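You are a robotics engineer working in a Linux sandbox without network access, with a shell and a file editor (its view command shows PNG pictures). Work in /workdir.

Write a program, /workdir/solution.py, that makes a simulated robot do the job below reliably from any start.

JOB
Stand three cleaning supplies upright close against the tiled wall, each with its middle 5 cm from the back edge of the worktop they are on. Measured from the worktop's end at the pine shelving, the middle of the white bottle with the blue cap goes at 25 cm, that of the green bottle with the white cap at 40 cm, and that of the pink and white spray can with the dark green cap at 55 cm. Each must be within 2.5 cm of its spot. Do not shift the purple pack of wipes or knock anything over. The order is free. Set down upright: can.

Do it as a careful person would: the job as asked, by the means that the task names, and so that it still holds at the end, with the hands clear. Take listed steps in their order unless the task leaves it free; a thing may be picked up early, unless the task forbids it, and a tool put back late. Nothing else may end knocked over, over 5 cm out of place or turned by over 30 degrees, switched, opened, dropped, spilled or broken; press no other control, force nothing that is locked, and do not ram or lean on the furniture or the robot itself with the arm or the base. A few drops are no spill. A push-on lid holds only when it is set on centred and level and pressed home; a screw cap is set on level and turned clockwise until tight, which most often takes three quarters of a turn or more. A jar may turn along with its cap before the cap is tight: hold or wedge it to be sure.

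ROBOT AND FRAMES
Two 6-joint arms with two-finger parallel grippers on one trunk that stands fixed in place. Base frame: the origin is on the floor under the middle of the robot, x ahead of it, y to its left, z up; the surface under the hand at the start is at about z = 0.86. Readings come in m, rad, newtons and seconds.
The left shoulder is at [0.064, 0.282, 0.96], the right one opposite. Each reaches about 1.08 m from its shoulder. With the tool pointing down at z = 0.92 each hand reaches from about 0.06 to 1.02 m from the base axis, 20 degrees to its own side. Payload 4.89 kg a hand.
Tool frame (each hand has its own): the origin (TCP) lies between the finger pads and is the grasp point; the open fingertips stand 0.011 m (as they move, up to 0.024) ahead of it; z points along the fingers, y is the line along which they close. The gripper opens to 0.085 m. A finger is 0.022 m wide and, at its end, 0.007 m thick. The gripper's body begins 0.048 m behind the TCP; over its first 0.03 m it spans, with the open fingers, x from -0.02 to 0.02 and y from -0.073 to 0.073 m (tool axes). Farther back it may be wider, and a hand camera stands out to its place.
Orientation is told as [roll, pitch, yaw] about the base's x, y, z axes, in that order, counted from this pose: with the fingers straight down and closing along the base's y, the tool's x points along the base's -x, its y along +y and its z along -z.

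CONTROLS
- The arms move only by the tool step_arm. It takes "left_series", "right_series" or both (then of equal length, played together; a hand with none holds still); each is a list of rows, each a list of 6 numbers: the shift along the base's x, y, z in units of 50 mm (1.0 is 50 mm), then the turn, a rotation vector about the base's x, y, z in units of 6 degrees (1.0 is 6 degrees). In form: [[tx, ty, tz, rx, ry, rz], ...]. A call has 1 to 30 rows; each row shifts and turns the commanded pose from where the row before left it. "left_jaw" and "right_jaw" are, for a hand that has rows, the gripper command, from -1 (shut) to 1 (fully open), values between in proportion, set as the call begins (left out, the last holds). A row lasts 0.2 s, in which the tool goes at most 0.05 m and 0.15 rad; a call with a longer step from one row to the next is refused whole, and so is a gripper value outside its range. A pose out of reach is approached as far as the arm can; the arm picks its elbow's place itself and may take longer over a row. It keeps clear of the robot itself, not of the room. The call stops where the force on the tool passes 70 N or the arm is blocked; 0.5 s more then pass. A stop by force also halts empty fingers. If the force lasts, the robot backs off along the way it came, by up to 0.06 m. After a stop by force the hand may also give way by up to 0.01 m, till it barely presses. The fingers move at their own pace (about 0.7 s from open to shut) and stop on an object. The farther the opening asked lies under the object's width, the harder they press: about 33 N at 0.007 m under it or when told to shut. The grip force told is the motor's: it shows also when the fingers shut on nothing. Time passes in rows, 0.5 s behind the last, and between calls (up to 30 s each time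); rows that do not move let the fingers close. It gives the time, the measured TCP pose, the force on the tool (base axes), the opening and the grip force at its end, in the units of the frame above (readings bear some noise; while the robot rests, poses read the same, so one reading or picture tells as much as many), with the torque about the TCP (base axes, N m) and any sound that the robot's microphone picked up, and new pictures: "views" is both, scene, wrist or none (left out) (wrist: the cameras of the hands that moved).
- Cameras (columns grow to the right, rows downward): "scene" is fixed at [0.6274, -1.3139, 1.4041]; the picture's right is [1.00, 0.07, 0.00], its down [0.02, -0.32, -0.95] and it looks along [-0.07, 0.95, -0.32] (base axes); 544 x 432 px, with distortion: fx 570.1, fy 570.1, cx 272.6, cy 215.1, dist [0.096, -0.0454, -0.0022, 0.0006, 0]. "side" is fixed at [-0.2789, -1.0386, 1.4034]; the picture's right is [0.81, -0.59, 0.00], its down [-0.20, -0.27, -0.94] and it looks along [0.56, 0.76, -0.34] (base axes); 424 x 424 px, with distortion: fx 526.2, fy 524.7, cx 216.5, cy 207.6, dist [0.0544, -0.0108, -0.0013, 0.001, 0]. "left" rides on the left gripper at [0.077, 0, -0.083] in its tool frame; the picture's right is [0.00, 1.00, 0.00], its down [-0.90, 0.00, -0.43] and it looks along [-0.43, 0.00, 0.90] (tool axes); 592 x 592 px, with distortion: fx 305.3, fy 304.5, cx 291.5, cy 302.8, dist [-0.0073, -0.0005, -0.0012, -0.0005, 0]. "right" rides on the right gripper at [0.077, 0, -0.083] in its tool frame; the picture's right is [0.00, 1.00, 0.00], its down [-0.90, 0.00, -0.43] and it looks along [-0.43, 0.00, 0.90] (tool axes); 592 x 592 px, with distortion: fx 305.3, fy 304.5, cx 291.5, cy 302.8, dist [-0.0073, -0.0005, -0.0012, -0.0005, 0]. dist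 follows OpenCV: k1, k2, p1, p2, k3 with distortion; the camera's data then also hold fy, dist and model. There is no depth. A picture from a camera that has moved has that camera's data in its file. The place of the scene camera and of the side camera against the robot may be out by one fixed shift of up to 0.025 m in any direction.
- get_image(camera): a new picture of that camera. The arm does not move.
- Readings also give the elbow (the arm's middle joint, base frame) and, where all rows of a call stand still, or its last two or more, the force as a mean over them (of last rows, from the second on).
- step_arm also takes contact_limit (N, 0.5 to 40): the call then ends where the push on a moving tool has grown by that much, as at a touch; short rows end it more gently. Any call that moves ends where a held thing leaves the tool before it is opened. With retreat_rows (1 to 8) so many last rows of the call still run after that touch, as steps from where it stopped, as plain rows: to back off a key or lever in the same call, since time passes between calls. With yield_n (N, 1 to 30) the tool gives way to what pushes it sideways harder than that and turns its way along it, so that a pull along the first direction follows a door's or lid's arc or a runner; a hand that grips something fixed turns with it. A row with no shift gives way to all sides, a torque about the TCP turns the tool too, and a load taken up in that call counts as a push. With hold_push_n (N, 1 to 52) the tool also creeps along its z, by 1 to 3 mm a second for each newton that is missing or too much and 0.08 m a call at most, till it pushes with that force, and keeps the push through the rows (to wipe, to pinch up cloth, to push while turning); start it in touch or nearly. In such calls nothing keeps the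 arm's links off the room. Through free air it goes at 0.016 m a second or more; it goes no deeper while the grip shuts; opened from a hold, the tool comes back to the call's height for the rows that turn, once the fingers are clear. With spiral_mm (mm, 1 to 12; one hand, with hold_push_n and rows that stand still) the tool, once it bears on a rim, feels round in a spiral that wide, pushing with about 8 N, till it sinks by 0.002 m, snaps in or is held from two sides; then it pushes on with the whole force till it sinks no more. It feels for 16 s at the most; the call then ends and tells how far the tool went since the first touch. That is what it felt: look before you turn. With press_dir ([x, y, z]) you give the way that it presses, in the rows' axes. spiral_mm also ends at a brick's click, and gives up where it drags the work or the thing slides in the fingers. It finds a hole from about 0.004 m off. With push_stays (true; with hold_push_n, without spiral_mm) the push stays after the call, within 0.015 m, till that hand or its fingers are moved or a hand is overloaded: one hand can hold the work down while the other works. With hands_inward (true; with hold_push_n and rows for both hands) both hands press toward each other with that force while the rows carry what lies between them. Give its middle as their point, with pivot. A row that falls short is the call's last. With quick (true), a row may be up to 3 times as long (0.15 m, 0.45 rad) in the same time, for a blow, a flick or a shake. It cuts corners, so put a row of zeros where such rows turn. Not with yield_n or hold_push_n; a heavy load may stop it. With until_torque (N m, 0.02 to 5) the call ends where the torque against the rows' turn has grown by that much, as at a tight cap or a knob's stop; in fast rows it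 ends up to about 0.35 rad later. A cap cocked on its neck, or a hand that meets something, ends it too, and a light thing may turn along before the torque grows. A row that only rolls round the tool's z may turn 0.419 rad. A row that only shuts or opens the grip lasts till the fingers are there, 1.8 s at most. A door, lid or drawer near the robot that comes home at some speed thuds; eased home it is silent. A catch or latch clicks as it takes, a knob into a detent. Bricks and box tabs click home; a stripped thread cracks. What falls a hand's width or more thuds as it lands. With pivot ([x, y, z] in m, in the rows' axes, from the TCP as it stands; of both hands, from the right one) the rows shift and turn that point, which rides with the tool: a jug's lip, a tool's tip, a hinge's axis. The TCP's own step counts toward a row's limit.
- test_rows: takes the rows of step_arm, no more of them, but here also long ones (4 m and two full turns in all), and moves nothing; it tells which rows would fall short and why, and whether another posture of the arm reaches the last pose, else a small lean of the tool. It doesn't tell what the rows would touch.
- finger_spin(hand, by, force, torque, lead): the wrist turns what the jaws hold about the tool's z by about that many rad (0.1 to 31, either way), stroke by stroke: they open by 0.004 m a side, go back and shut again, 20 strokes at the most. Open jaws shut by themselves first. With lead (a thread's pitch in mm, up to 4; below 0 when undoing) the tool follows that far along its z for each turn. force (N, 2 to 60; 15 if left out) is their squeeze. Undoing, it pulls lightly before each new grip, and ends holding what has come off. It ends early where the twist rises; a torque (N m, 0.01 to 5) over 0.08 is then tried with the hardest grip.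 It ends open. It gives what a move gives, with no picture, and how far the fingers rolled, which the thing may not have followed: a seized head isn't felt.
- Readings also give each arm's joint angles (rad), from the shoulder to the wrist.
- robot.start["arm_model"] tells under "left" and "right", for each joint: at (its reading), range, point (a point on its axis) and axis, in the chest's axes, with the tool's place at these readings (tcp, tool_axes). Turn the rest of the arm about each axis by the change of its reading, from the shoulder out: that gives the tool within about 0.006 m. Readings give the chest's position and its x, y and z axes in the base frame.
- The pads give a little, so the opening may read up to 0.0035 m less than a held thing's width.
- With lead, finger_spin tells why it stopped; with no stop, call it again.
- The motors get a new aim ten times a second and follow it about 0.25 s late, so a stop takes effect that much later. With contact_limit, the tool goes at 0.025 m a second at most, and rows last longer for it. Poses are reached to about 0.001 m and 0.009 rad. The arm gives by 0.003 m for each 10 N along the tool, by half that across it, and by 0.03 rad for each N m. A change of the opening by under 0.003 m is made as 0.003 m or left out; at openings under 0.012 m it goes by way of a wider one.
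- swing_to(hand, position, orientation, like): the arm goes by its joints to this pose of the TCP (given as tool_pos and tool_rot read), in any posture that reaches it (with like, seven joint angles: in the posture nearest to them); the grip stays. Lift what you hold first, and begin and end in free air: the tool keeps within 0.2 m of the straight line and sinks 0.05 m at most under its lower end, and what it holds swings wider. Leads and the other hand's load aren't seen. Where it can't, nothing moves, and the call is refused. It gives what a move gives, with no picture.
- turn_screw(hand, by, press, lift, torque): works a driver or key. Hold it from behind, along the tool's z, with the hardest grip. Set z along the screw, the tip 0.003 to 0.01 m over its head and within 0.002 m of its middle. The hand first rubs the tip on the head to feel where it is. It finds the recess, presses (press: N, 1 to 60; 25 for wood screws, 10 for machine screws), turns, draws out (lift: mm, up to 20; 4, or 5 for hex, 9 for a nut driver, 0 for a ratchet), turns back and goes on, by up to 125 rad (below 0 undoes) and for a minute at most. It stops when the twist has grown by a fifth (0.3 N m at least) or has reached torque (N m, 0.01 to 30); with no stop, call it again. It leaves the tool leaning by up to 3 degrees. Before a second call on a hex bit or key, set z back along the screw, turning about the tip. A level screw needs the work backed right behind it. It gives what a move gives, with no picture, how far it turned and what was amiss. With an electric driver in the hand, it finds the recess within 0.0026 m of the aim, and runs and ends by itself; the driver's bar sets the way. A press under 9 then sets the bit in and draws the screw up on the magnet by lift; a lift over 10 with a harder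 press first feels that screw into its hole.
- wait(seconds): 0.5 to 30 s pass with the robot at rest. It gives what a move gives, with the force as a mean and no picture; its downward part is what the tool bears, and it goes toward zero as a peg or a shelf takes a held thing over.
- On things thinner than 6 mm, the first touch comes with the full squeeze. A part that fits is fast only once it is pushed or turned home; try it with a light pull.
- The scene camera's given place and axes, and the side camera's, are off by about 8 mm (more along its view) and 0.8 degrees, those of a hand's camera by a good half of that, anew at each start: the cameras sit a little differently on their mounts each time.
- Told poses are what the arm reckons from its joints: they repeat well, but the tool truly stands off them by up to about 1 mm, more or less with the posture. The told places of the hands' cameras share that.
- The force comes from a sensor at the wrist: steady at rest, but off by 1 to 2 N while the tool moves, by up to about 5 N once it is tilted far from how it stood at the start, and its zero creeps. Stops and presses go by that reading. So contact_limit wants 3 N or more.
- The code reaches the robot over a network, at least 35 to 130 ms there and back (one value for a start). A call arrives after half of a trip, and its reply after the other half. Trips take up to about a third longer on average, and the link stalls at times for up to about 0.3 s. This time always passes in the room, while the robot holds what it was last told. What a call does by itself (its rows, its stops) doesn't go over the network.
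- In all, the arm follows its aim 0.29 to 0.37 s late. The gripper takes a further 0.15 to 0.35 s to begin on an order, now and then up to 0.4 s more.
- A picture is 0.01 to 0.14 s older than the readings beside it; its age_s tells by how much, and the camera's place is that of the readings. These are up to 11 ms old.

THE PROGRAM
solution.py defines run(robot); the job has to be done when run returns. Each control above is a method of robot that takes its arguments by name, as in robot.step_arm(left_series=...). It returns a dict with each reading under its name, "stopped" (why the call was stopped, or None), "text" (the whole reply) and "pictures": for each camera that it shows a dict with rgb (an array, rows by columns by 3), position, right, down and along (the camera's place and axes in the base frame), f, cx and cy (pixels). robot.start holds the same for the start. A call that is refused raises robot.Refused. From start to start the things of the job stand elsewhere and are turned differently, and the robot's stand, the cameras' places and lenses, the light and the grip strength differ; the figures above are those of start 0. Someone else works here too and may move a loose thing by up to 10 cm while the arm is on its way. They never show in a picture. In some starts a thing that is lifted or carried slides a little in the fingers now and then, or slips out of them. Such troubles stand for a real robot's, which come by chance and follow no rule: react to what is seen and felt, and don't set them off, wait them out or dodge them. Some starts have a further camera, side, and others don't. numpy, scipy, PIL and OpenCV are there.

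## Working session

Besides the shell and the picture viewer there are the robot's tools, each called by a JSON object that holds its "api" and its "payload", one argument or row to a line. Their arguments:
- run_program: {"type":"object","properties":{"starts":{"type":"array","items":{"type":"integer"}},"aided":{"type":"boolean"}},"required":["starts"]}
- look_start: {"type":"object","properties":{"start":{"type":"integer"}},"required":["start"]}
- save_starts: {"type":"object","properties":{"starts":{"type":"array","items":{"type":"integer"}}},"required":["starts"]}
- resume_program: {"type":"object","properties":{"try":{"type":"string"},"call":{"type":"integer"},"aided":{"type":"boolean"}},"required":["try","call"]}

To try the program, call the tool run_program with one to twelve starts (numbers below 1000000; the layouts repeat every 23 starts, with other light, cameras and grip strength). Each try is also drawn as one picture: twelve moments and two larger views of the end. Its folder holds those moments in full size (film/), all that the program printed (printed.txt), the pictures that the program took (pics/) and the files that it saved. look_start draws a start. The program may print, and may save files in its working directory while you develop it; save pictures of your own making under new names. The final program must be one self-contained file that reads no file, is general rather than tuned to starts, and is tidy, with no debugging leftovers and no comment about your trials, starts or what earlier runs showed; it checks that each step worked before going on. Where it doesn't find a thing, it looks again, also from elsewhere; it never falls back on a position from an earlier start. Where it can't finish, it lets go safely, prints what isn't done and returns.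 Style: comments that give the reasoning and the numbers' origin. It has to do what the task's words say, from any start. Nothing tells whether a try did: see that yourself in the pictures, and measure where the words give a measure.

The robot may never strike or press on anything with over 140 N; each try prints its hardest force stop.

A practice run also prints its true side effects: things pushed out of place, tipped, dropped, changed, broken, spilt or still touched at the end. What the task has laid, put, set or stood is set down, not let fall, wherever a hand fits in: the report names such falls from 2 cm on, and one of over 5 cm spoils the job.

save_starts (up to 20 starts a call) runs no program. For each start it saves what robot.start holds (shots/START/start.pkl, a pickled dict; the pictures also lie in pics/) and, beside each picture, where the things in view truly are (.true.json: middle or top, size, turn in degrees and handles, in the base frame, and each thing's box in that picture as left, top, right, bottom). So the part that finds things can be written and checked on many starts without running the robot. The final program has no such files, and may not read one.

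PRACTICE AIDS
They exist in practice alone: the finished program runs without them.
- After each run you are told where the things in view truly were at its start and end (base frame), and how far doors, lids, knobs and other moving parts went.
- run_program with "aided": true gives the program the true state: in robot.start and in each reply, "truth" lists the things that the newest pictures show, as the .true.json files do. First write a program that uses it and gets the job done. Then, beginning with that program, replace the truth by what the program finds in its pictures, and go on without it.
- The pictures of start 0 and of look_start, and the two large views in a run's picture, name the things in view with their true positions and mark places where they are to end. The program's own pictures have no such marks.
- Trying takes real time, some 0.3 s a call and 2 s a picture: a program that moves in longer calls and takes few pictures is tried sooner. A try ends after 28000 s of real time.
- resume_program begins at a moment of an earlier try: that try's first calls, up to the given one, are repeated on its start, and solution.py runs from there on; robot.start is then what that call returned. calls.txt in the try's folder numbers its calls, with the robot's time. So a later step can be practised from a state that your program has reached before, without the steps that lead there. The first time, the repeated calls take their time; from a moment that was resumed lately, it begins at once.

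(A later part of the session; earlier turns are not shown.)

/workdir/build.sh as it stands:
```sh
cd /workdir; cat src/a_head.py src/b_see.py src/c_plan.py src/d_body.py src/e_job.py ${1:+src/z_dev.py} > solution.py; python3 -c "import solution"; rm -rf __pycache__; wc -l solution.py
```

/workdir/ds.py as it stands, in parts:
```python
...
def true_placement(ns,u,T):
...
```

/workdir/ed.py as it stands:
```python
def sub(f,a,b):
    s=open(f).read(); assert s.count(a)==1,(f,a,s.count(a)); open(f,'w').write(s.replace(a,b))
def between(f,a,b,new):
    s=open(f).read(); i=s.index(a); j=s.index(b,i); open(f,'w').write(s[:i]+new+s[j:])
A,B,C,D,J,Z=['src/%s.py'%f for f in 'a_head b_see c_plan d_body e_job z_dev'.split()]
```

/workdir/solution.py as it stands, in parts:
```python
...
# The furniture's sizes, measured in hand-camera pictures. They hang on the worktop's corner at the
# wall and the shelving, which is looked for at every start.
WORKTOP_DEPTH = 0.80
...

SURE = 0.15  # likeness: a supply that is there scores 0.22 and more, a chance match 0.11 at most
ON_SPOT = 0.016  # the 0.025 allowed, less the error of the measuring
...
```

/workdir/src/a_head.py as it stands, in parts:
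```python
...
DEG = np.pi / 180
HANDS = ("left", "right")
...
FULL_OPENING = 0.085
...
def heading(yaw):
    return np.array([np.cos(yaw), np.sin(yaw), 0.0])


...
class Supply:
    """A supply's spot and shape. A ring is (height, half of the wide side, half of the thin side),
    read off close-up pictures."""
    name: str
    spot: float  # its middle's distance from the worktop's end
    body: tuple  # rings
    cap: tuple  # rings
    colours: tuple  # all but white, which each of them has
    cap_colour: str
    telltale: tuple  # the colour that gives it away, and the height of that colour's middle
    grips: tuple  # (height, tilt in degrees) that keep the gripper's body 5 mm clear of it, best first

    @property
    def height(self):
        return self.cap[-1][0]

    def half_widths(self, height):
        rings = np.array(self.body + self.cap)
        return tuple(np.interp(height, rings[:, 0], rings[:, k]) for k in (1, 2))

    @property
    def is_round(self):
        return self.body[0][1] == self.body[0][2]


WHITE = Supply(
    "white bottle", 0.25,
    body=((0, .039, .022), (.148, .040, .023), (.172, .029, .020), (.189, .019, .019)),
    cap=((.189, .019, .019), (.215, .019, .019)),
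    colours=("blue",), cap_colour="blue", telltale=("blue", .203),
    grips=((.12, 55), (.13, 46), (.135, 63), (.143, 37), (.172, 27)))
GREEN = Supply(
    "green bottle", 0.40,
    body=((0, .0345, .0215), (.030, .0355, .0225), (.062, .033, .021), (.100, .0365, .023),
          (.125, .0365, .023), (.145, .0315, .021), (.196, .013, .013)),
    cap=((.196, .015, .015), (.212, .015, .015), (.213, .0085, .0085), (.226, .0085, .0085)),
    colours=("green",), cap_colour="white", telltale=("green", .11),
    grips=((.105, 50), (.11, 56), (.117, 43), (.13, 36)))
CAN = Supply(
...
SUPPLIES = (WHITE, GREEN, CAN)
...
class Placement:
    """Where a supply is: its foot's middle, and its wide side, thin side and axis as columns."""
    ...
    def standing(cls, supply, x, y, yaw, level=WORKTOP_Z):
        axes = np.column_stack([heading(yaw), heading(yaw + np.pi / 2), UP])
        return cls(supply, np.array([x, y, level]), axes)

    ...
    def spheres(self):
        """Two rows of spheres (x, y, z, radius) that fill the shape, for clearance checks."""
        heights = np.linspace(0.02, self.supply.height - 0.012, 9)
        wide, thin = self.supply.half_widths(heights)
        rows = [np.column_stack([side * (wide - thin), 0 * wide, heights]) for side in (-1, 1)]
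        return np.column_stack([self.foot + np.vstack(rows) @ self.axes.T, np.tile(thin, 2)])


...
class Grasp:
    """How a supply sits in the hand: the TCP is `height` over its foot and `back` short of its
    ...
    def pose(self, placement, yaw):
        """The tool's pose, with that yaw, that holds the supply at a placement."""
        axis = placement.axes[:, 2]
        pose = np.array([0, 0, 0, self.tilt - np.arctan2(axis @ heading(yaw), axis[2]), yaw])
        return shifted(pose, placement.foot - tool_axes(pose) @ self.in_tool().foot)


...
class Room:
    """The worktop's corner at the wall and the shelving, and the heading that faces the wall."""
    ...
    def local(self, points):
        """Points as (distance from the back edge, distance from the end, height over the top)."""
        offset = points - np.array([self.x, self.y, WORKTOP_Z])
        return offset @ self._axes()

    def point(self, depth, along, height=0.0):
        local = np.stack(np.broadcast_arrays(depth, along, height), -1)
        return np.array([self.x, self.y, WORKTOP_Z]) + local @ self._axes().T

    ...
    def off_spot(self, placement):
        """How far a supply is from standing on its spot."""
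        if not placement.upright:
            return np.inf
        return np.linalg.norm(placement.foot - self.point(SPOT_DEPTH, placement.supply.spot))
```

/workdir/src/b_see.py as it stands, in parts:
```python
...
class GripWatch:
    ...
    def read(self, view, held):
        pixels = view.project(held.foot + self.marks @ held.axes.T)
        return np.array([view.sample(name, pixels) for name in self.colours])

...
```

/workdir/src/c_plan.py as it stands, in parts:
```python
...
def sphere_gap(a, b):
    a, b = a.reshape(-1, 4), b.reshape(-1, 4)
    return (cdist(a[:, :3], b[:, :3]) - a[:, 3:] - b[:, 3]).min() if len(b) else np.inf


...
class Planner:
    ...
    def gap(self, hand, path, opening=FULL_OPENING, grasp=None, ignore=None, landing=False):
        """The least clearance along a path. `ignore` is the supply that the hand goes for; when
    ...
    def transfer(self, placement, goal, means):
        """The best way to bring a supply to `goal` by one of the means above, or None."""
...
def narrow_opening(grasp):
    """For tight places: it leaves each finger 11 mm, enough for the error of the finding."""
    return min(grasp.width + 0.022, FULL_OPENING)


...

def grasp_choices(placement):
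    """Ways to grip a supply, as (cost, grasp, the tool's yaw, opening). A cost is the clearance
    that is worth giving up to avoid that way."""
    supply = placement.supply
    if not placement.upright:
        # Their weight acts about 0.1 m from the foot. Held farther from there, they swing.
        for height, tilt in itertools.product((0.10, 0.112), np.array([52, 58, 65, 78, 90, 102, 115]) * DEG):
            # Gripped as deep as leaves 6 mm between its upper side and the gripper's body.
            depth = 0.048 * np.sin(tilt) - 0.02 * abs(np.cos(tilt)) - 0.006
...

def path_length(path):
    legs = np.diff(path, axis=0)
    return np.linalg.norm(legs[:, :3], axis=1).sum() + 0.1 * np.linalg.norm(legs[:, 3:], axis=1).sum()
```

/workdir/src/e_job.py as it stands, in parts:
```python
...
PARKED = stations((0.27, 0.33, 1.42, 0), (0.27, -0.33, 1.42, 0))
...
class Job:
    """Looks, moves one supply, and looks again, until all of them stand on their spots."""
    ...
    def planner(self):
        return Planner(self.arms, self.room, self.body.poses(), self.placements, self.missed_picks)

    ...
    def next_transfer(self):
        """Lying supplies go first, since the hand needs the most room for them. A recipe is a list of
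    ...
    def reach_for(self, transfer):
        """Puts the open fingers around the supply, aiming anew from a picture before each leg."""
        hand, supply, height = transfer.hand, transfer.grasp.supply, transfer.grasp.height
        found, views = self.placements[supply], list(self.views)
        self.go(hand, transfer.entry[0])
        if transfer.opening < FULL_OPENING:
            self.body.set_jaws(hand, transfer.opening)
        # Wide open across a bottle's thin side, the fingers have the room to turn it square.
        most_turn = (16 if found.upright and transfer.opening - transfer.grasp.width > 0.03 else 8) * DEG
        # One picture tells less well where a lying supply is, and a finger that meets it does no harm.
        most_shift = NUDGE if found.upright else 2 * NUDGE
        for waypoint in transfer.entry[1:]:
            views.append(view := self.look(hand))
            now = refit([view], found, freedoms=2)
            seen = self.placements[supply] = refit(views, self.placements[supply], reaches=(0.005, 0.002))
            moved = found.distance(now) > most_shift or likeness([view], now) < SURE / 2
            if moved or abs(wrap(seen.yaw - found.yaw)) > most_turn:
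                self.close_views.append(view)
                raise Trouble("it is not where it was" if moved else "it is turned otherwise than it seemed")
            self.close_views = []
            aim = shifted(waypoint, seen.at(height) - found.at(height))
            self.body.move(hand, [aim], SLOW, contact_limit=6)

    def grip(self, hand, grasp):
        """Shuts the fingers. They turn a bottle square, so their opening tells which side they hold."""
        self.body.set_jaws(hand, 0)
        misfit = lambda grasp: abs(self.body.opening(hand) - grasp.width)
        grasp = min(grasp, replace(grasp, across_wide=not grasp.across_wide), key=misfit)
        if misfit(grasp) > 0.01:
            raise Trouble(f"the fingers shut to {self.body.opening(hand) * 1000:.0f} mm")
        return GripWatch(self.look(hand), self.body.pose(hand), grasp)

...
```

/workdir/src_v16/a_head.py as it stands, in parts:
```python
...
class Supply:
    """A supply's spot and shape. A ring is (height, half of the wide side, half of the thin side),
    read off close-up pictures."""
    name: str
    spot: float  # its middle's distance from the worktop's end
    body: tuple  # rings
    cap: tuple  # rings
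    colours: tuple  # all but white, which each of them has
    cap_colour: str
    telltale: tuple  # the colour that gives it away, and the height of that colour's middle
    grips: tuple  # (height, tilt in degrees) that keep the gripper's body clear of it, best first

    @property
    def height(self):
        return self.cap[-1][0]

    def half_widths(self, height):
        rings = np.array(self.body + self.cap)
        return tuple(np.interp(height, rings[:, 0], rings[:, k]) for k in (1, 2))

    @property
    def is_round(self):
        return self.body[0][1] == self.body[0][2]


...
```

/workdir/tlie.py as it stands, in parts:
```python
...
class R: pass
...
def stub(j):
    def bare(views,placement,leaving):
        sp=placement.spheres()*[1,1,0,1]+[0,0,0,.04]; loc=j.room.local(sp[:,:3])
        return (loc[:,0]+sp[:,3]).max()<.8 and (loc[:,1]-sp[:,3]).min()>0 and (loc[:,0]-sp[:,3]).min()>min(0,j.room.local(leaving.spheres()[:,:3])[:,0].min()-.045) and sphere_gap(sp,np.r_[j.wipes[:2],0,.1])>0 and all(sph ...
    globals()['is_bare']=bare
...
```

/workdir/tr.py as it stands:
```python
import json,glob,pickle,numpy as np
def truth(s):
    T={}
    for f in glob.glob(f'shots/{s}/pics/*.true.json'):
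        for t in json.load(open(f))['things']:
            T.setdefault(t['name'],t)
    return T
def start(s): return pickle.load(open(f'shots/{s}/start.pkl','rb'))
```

```bash
cd /workdir; cp -r src src_v18; python3 - <<'E'
from ed import *
sub(A,"""    grips: tuple  # (height, tilt in degrees) that keep the gripper's body 5 mm clear of it, best first
""","""    grips: tuple  # (height, tilt in degrees) that keep the gripper's body clear of it, best first
    most_skew: int = 0  # degrees of the fingers to its faces: flat ones turn square, oval ones stay askew
""")
sub(A,"(.143, 37), (.172, 27)))","(.143, 37), (.172, 27)), most_skew=20)")
sub(A,"(.117, 43), (.13, 36)))","(.117, 43), (.13, 36)), most_skew=10)")
between(C,"def grasp_choices(placement):","def path_length",'''def deep_grasp(supply, height, tilt, across_wide):
    """The grasp that reaches as near to the axis as leaves 5 mm between the supply and the edge of the
    gripper's body, which is 48 mm behind the TCP and 20 mm to its side."""
    edge_back = 0.048 * np.sin(tilt) - 0.02 * abs(np.cos(tilt))
    edge_height = height + 0.048 * np.cos(tilt) + np.copysign(0.02 * np.sin(tilt), np.cos(tilt))
    near = supply.half_widths(min(edge_height, supply.height))[1 if across_wide else 0]
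    return Grasp(supply, height, max(near + 0.005 - edge_back, 0.004), tilt, across_wide)


def grasp_choices(placement):
    """Ways to grip a supply, as (cost, grasp, the tool's yaw, opening). A cost is the clearance
    that is worth giving up to avoid that way."""
    supply = placement.supply
    if not placement.upright:
        # Their weight acts about 0.1 m from the foot. Held farther from there, they swing.
        for height, tilt in itertools.product((0.10, 0.112), np.array([52, 58, 65, 78, 90, 102, 115]) * DEG):
            grasp = deep_grasp(supply, height, tilt, across_wide=not placement.on_edge)
            yield 0.012 * abs(tilt - 65 * DEG) + 0.3 * (height - 0.10), grasp, placement.yaw, FULL_OPENING
        return
    for height, tilt in supply.grips:
        thin, wide = (deep_grasp(supply, height, tilt * DEG, across_wide) for across_wide in (False, True))
        # Higher up a bottle tapers, and has less way to slide before it is lost.
        cost = 1e-4 * abs(tilt - 55) + 0.7 * (height - supply.grips[0][0])
        if supply.is_round:
            turns = [(yaw * DEG, 0) for yaw in range(-120, 121, 20)]
        else:
            turns = [(placement.yaw + flip + skew * DEG, 7e-4 * abs(skew)) for flip in (0, np.pi)
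                     for skew in range(-supply.most_skew, supply.most_skew + 1, 10)]
            for side in (-1, 1):  # its wide side leaves the open fingers only a few millimetres
                yield cost + 0.018, wide, placement.yaw + side * np.pi / 2, FULL_OPENING
        for yaw, skew_cost in turns:
            yield cost + skew_cost, thin, yaw, FULL_OPENING
            yield cost + skew_cost + 0.005, thin, yaw, narrow_opening(thin)


''')
sub(J,"""        # Wide open across a bottle's thin side, the fingers have the room to turn it square.
        most_turn = (16 if found.upright and transfer.opening - transfer.grasp.width > 0.03 else 8) * DEG
""","""        # Only wide open across a bottle's thin side do the fingers have the room to take it askew.
        roomy = found.upright and transfer.opening - transfer.grasp.width > 0.03
        most_turn = (0.8 * supply.most_skew if roomy else 8) * DEG
""")
sub(J,'''"""Shuts the fingers. They turn a bottle square, so their opening tells which side they hold."""''','''"""Shuts the fingers. Their opening tells whether they hold the supply, and by which side."""''')
sub(J,"if misfit(grasp) > 0.01:","if misfit(grasp) > 0.012:  # what a bottle adds when it is held askew")
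E
python3 - <<'E'
import sys; sys.argv=['x','k']
exec(open('/workdir/tlie.py').read())
for u in SUPPLIES:
    print(u.name,[(h,t,[round(deep_grasp(u,h,t*DEG,w).back*1e3) for w in (0,1)]) for h,t in u.grips])
    print('   lying',[(t,[round(deep_grasp(u,.1,t*DEG,w).back*1e3) for w in (0,1)]) for t in (52,58,65,78,90,102,115)])
E
```

```text
white bottle [(0.12, 55, [10, 4]), (0.13, 46, [10, 4]), (0.135, 63, [4, 4]), (0.143, 37, [11, 11]), (0.172, 27, [20, 20])]
   lying [(52, [19, 4]), (58, [15, 4]), (65, [10, 4]), (78, [4, 4]), (90, [4, 4]), (102, [4, 4]), (115, [9, 4])]
green bottle [(0.105, 50, [10, 4]), (0.11, 56, [5, 4]), (0.117, 43, [11, 5]), (0.13, 36, [12, 8])]
   lying [(52, [11, 4]), (58, [7, 4]), (65, [4, 4]), (78, [4, 4]), (90, [4, 4]), (102, [4, 4]), (115, [4, 4])]
spray can [(0.135, 56, [4, 4]), (0.135, 63, [4, 4]), (0.138, 49, [9, 9])]
   lying [(52, [7, 7]), (58, [4, 4]), (65, [4, 4]), (78, [4, 4]), (90, [4, 4]), (102, [4, 4]), (115, [4, 4])]
```

```bash
cd /workdir; python3 - <<'E'
from ed import *
sub(A,"(.143, 37), (.172, 27)), most_skew=20)","(.143, 37)), most_skew=20)")
sub(C,"""    return Grasp(supply, height, max(near + 0.005 - edge_back, 0.004), tilt, across_wide)
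""","""    least = 0.004 if across_wide else 0.008  # the pads come forward as they close
    return Grasp(supply, height, max(near + 0.005 - edge_back, least), tilt, across_wide)
""")
E
cat > tmov.py <<'E'
"""offline: plans for layouts in which one supply has been moved by up to 10 cm and turned"""
import sys; KS=range(int(sys.argv[1]),int(sys.argv[2])); sys.argv=['x','k']
exec(open('tlie.py').read())
for k in KS:
    rng=np.random.default_rng(k); s=[12,13,5,22,20,11,1,6,0,17,21,18][k%12]
    T=truth(s); w=T['kitchen unit worktop']['top']; r=R(); r.start=start(s)
    j=Job(r); j.room=Room(w[0]+.4,w[1]+.65,0); j.placements={u:true_placement(globals(),u,T) for u in SUPPLIES}
    j.body.poses=lambda:dict(PARKED); j.wipes=np.array(T['pack of floor wipes']['centre']); stub(j); out=[]; t0=time.time()
    u=(WHITE,WHITE,GREEN)[k//12%3]; p=j.placements[u]
    while True:
        q=Placement.standing(u,*(p.foot+rng.uniform(.04,.1)*heading(rng.uniform(0,7)))[:2],p.yaw+rng.uniform(-.5,.5)); d,a,_=j.room.local(q.foot)
        if d<.76 and a>.04 and not (d<.37 and a<.19) and min(sphere_gap(q.spheres(),j.placements[v].spheres()) for v in SUPPLIES if v is not u)>.01: break
    j.placements[u]=q
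    for n in range(9):
        t=j.next_transfer()
        if not t: break
        g=t.grasp; j.placements[g.supply]=t.goal
        out.append('%s%s(h%d t%d%s)%s'%(g.supply.name[0],t.hand[0].upper(),g.height*1e3,g.tilt/DEG,'' if g.firm else ' W','' if j.room.off_spot(t.goal)<.02 else '>'))
    print(k,'L%d'%s,'ok' if all(j.room.off_spot(p)<.02 for p in j.placements.values()) else 'FAIL',u.name[0],'d%.2f a%.2f y%d'%(d,a,q.yaw/DEG),*out,'%.0fs'%(time.time()-t0),flush=True)
E
(python3 tall2.py 0 1 2 3 4 5 6 7 8 9 10 11 > /tmp/a.txt &  python3 tall2.py 12 13 14 15 16 17 18 19 20 21 22 > /tmp/b.txt; wait); cat /tmp/a.txt /tmp/b.txt
```

```text
0 ok x0.99 gR(d0.67 h105 t50 m0.073) sR(d0.54 h135 t56 m0.065) wR(d0.45 h120 t55 m0.066 !wooden scrubbing brush 0.008) 6s
1 ok x0.99 gR(d0.60 h105 t50 m0.073) sL(d0.57 h135 t56 m0.062) wR(d0.42 h120 t55 m0.062 !wooden scrubbing brush 0.009) 7s
2 ok x0.99 gR(d0.53 h105 t50 m0.069) sR(d0.56 h135 t56 m0.062) wR(d0.75 h120 t55 m0.046) 15s
3 ok x0.99 wL(d0.87 h100 t52 W m0.024) gL(d0.59 h105 t50 m0.073) sL(d0.61 h135 t56 m0.069) 5s
4 ok x1.04 gR(d0.67 h105 t50 m0.072) wR(d0.57 h120 t55 m0.060) sR(d0.67 h135 t56 m0.054) 8s
5 ok x0.99 sR(d0.76 h138 t49 m0.061) wL(d0.53 h143 t37 m0.053) gR(d0.70 h105 t50 m0.053) 7s
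6 ok x0.99 gR(d0.44 h105 t50 m0.071 !wooden scrubbing brush 0.001) sR(d0.57 h138 t49 m0.063) wR(d0.71 h120 t55 m0.046) 11s
7 ok x0.99 wL(d0.61 h120 t55 m0.058) gL(d0.71 h105 t50 m0.071) sR(d0.57 h138 t49 m0.065) 12s
8 ok x1.04 gR(d0.77 h105 t50 m0.061) sR(d0.58 h135 t56 m0.057) wR(d0.74 h120 t55 m0.051) 9s
9 ok x1.04 gR(d0.19 h100 t78 W m0.100)>lie d0.05 gR(d0.23 h100 t52 W m0.102)>up d0.00 gR(d0.23 h105 t50 m0.061) sR(d0.60 h135 t56 m0.060) wR(d0.72 h120 t55 m0.059) 31s
10 ok x0.99 gR(d0.74 h105 t50 m0.051) sR(d0.66 h138 t49 m0.064) wR(d0.75 h120 t55 m0.045) 11s
11 ok x0.99 sR(d0.67 h135 t56 m0.064) gR(d0.54 h105 t50 m0.073) wR(d0.55 h120 t55 m0.029) 17s
12 ok x1.04 gR(d0.66 h105 t50 m0.066) sR(d0.65 h135 t56 m0.061) wL(d0.49 h143 t37 W m0.086)>up d0.10 wL(d0.49 h120 t55 m0.056 !wooden scrubbing brush 0.008) 19s
13 ok x0.99 sL(d0.73 h135 t56 m0.071) gL(d0.72 h105 t50 m0.016) wL(d0.46 h130 t46 W m0.083 !wooden scrubbing brush 0.015)>up d0.05 wL(d0.46 h130 t46 m0.058) 30s
14 ok x0.99 wR(d0.50 h120 t55 m0.043) sR(d0.53 h135 t56 m0.062) gR(d0.73 h105 t50 m0.053) 10s
15 ok x0.99 gL(d0.72 h105 t50 m0.063) wR(d0.58 h120 t55 m0.073) sR(d0.53 h135 t56 m0.065) 9s
16 ok x1.04 gL(d0.75 h105 t50 m0.061) sR(d0.66 h135 t56 m0.061) wL(d0.54 h120 t55 m0.059) 10s
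17 ok x0.99 sR(d0.60 h135 t56 m0.064) gR(d0.58 h130 t36 m0.035) wR(d0.76 h120 t55 m0.053) 10s
18 ok x1.04 gR(d0.75 h105 t50 m0.068) sR(d0.70 h135 t56 m0.064) wR(d0.49 h120 t55 m0.051) 10s
19 ok x0.99 sR(d0.74 h138 t49 m0.060) gR(d0.59 h105 t50 m0.052) wR(d0.53 h120 t55 m0.055) 8s
20 ok x0.99 gL(d0.72 h105 t50 m0.072) sR(d0.76 h135 t56 m0.059) wL(d0.55 h130 t46 m0.051) 9s
21 ok x0.99 wR(d0.57 h120 t55 m0.069) sR(d0.58 h135 t56 m0.062) gL(d0.72 h105 t50 W m0.105)>up d0.05 gL(d0.68 h105 t50 m0.059) 19s
22 ok x0.99 gR(d0.65 h105 t50 m0.073) sL(d0.55 h135 t56 m0.071) wL(d0.56 h143 t37 m0.045) 7s
```

```bash
cd /workdir; (timeout 560 python3 tmov.py 0 24 > /tmp/a.txt & timeout 560 python3 tmov.py 24 48 > /tmp/b.txt; wait); cat /tmp/a.txt /tmp/b.txt | grep -E "FAIL|>" ; cat /tmp/a.txt /tmp/b.txt | wc -l
```

```text
1 L13 ok w d0.44 a0.10 y2 sL(h135 t56) gL(h105 t50) wL(h130 t46 W)> wL(h130 t46) 25s
6 L1 ok w d0.47 a0.05 y-7 gR(h105 t50) sL(h135 t56) wL(h143 t37 W)> wR(h120 t55) 23s
10 L21 ok w d0.55 a0.22 y18 wR(h120 t55) sR(h135 t56) gL(h105 t50 W)> gL(h105 t50) 20s
12 L12 FAIL w d0.40 a0.04 y2 gR(h105 t50) sR(h135 t56) 6s
22 L21 ok w d0.56 a0.26 y-23 wR(h120 t55) sR(h135 t56) gL(h105 t50 W)> gL(h105 t50) 20s
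24 L12 ok g d0.72 a0.31 y4 gR(h105 t50) sR(h135 t56) wL(h143 t37 W)> wL(h120 t55) 21s
25 L13 ok g d0.67 a0.15 y-16 sL(h135 t56) gL(h117 t43) wL(h130 t46 W)> wL(h130 t46) 28s
34 L21 ok g d0.68 a0.69 y-14 wR(h120 t55) sR(h138 t49) gL(h105 t50 W)> gL(h105 t50) 23s
46 L21 ok w d0.49 a0.27 y-13 wR(h120 t55) sR(h135 t56) gL(h105 t50 W)> gL(h105 t50) 20s
48
```

```bash
cd /workdir; cat > t12.py <<'E'
import sys; sys.argv=['x','k']
exec(open('tlie.py').read())
T=truth(12); w=T['kitchen unit worktop']['top']; r=R(); r.start=start(12)
j=Job(r); j.room=Room(w[0]+.4,w[1]+.65,0); j.body.poses=lambda:dict(PARKED); j.placements={}
P=j.planner()
for d,a in [(.49,.043),(.45,.04),(.40,.04),(.40,.07),(.37,.10)]:
  print('depth',d,'along',a)
  for h,t in [(.13,46),(.143,37),(.172,27),(.18,15),(.185,0)]:
    row=''
    for hand in HANDS[:1]:
      for yaw,wd in [(-20,0),(0,0),(20,0),(90,1),(160,0),(180,0),(-90,1)]:
        g=Grasp(WHITE,h,.008,t*DEG,bool(wd)); p=Placement.standing(WHITE,*j.room.point(d,a)[:2],0); pose=g.pose(p,yaw*DEG)
        for op in (FULL_OPENING,narrow_opening(g))[:2-wd]:
          gp=P.gap(hand,[pose],op,landing=True)
          why='R' if isinstance(P.last,tuple) else '0123456789abcdefg'[int(np.argmin(P.last))]
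          row+=' %2d'%(gp*1e3) if gp>=.003 else '  '+why if not why.isdigit() else ' #'+why
        row+=' |'
    print('  h%3d t%2d'%(h*1e3,t),row)
E
python3 t12.py
```

```text
depth 0.49 along 0.043
  h130 t46   b  b |  b  b |  a  a | 18 |  a  a |  R  R |  a |
  h143 t37   a  a |  a  a |  a  a | 25 |  a  a |  R  R |  a |
  h172 t27   a  a |  a  a |  a  4 | 25 |  a  a |  R  R |  a |
  h180 t15   a  a |  a  a |  a  6 | 25 |  a  a |  R  R |  a |
  h185 t 0   a  a |  a  a |  a  a |  a |  a  a |  a  a |  a |
depth 0.45 along 0.04
  h130 t46   a  a |  b  b |  a  a | 18 |  a  a |  R  R |  a |
  h143 t37   a  a |  a  a |  a  a | 11 |  a  a |  R  R |  a |
  h172 t27   a  a |  a  a |  a  a |  7 |  a  a |  R  R |  a |
  h180 t15   a  a |  a  a |  a  a | 16 |  a  a |  R  R |  a |
  h185 t 0   a  a |  a  a |  a  a |  a |  a  a |  R  R |  a |
depth 0.4 along 0.04
  h130 t46   a  a |  b  b |  a  a |  c |  a  a |  R  R |  a |
  h143 t37   a  a |  a  a |  a  a |  c |  a  a |  R  R |  a |
  h172 t27   a  a |  a  a |  a  a |  a |  a  a |  R  R |  a |
  h180 t15   a  a |  a  a |  a  a |  a |  a  a |  R  R |  a |
  h185 t 0   a  a |  a  a |  a  a |  a |  a  a |  R  R |  a |
depth 0.4 along 0.07
  h130 t46   b  b |  b  b | 16 23 |  c |  a  a |  R  R |  a |
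  h143 t37   a  a |  a  a | 14 21 |  c |  a  a |  R  R |  a |
  h172 t27   a  a |  a  a | 12 18 |  a |  a  a |  R  R |  a |
  h180 t15   a  a |  a  a |  8 14 |  a |  a  a |  R  R |  a |
  h185 t 0   a  a |  a  a |  a  a |  a |  a  a |  R  R |  a |
depth 0.37 along 0.1
  h130 t46   b  b |  6  6 |  c  c |  c |  c  c |  R  R |  a |
  h143 t37   c  c |  9  9 |  c  c |  c |  a  a |  R  R |  a |
  h172 t27   c  c | 11 11 |  c  c |  c |  a  a |  R  R |  a |
  h180 t15   c  c |  5  5 |  a  a |  c |  a  a |  R  R |  a |
  h185 t 0   a  a |  a  a |  a  a |  a |  a  a |  R  R |  a |
```

```bash
cd /workdir; python3 - <<'E'
from ed import *
sub(A,"which is looked for at every start.","which is looked for anew each time.")
sub(J,"SURE = 0.15  # likeness: a supply that is there scores 0.22 and more, a chance match 0.11 at most","SURE = 0.15  # likeness: less than a half-hidden supply has, more than a patch that is only of its colour")
E
sh build.sh; python3 - <<'E'
import ast,re
s=open('/workdir/solution.py').read(); t=ast.parse(s)
names=[n.name for n in ast.walk(t) if isinstance(n,(ast.FunctionDef,ast.ClassDef))]+[n.id for n in ast.walk(t) if isinstance(n,ast.Name) and isinstance(n.ctx,ast.Store)]+[a.asname or a.name for n in ast.walk(t) if isinstance(n,(ast.Import,ast.ImportFrom)) for a in n.names]
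print('used once:',sorted({n for n in names if len(re.findall(r'\b%s\b'%n,s))<2}))
print('longest line',max(map(len,s.splitlines())), 'prints',s.count('print('), 'open/pickle/truth:',re.findall(r'\bopen\(|pickle|truth|import os|import sys',s))
E
grep -n -i -E "trial|\bruns?\b|\bstarts\b|layout|debug" solution.py; cp solution.py solution_v19.py; rm -rf src_v19; cp -r src src_v19
```

```text
1419 solution.py
used once: ['run']
longest line 117 prints 5 open/pickle/truth: []
504:        starts = [before + (slide, 0, swing * DEG, lean * DEG, 0) for slide in np.arange(0, 0.07, 0.008)
506:        starts = [before] + sorted(starts, key=lambda numbers: -score(numbers, 0.006))[:2]
507:        fitted = [fit(score, start, self.UNITS, (0.005, 0.002)) for start in starts]
1409:def run(robot):
```

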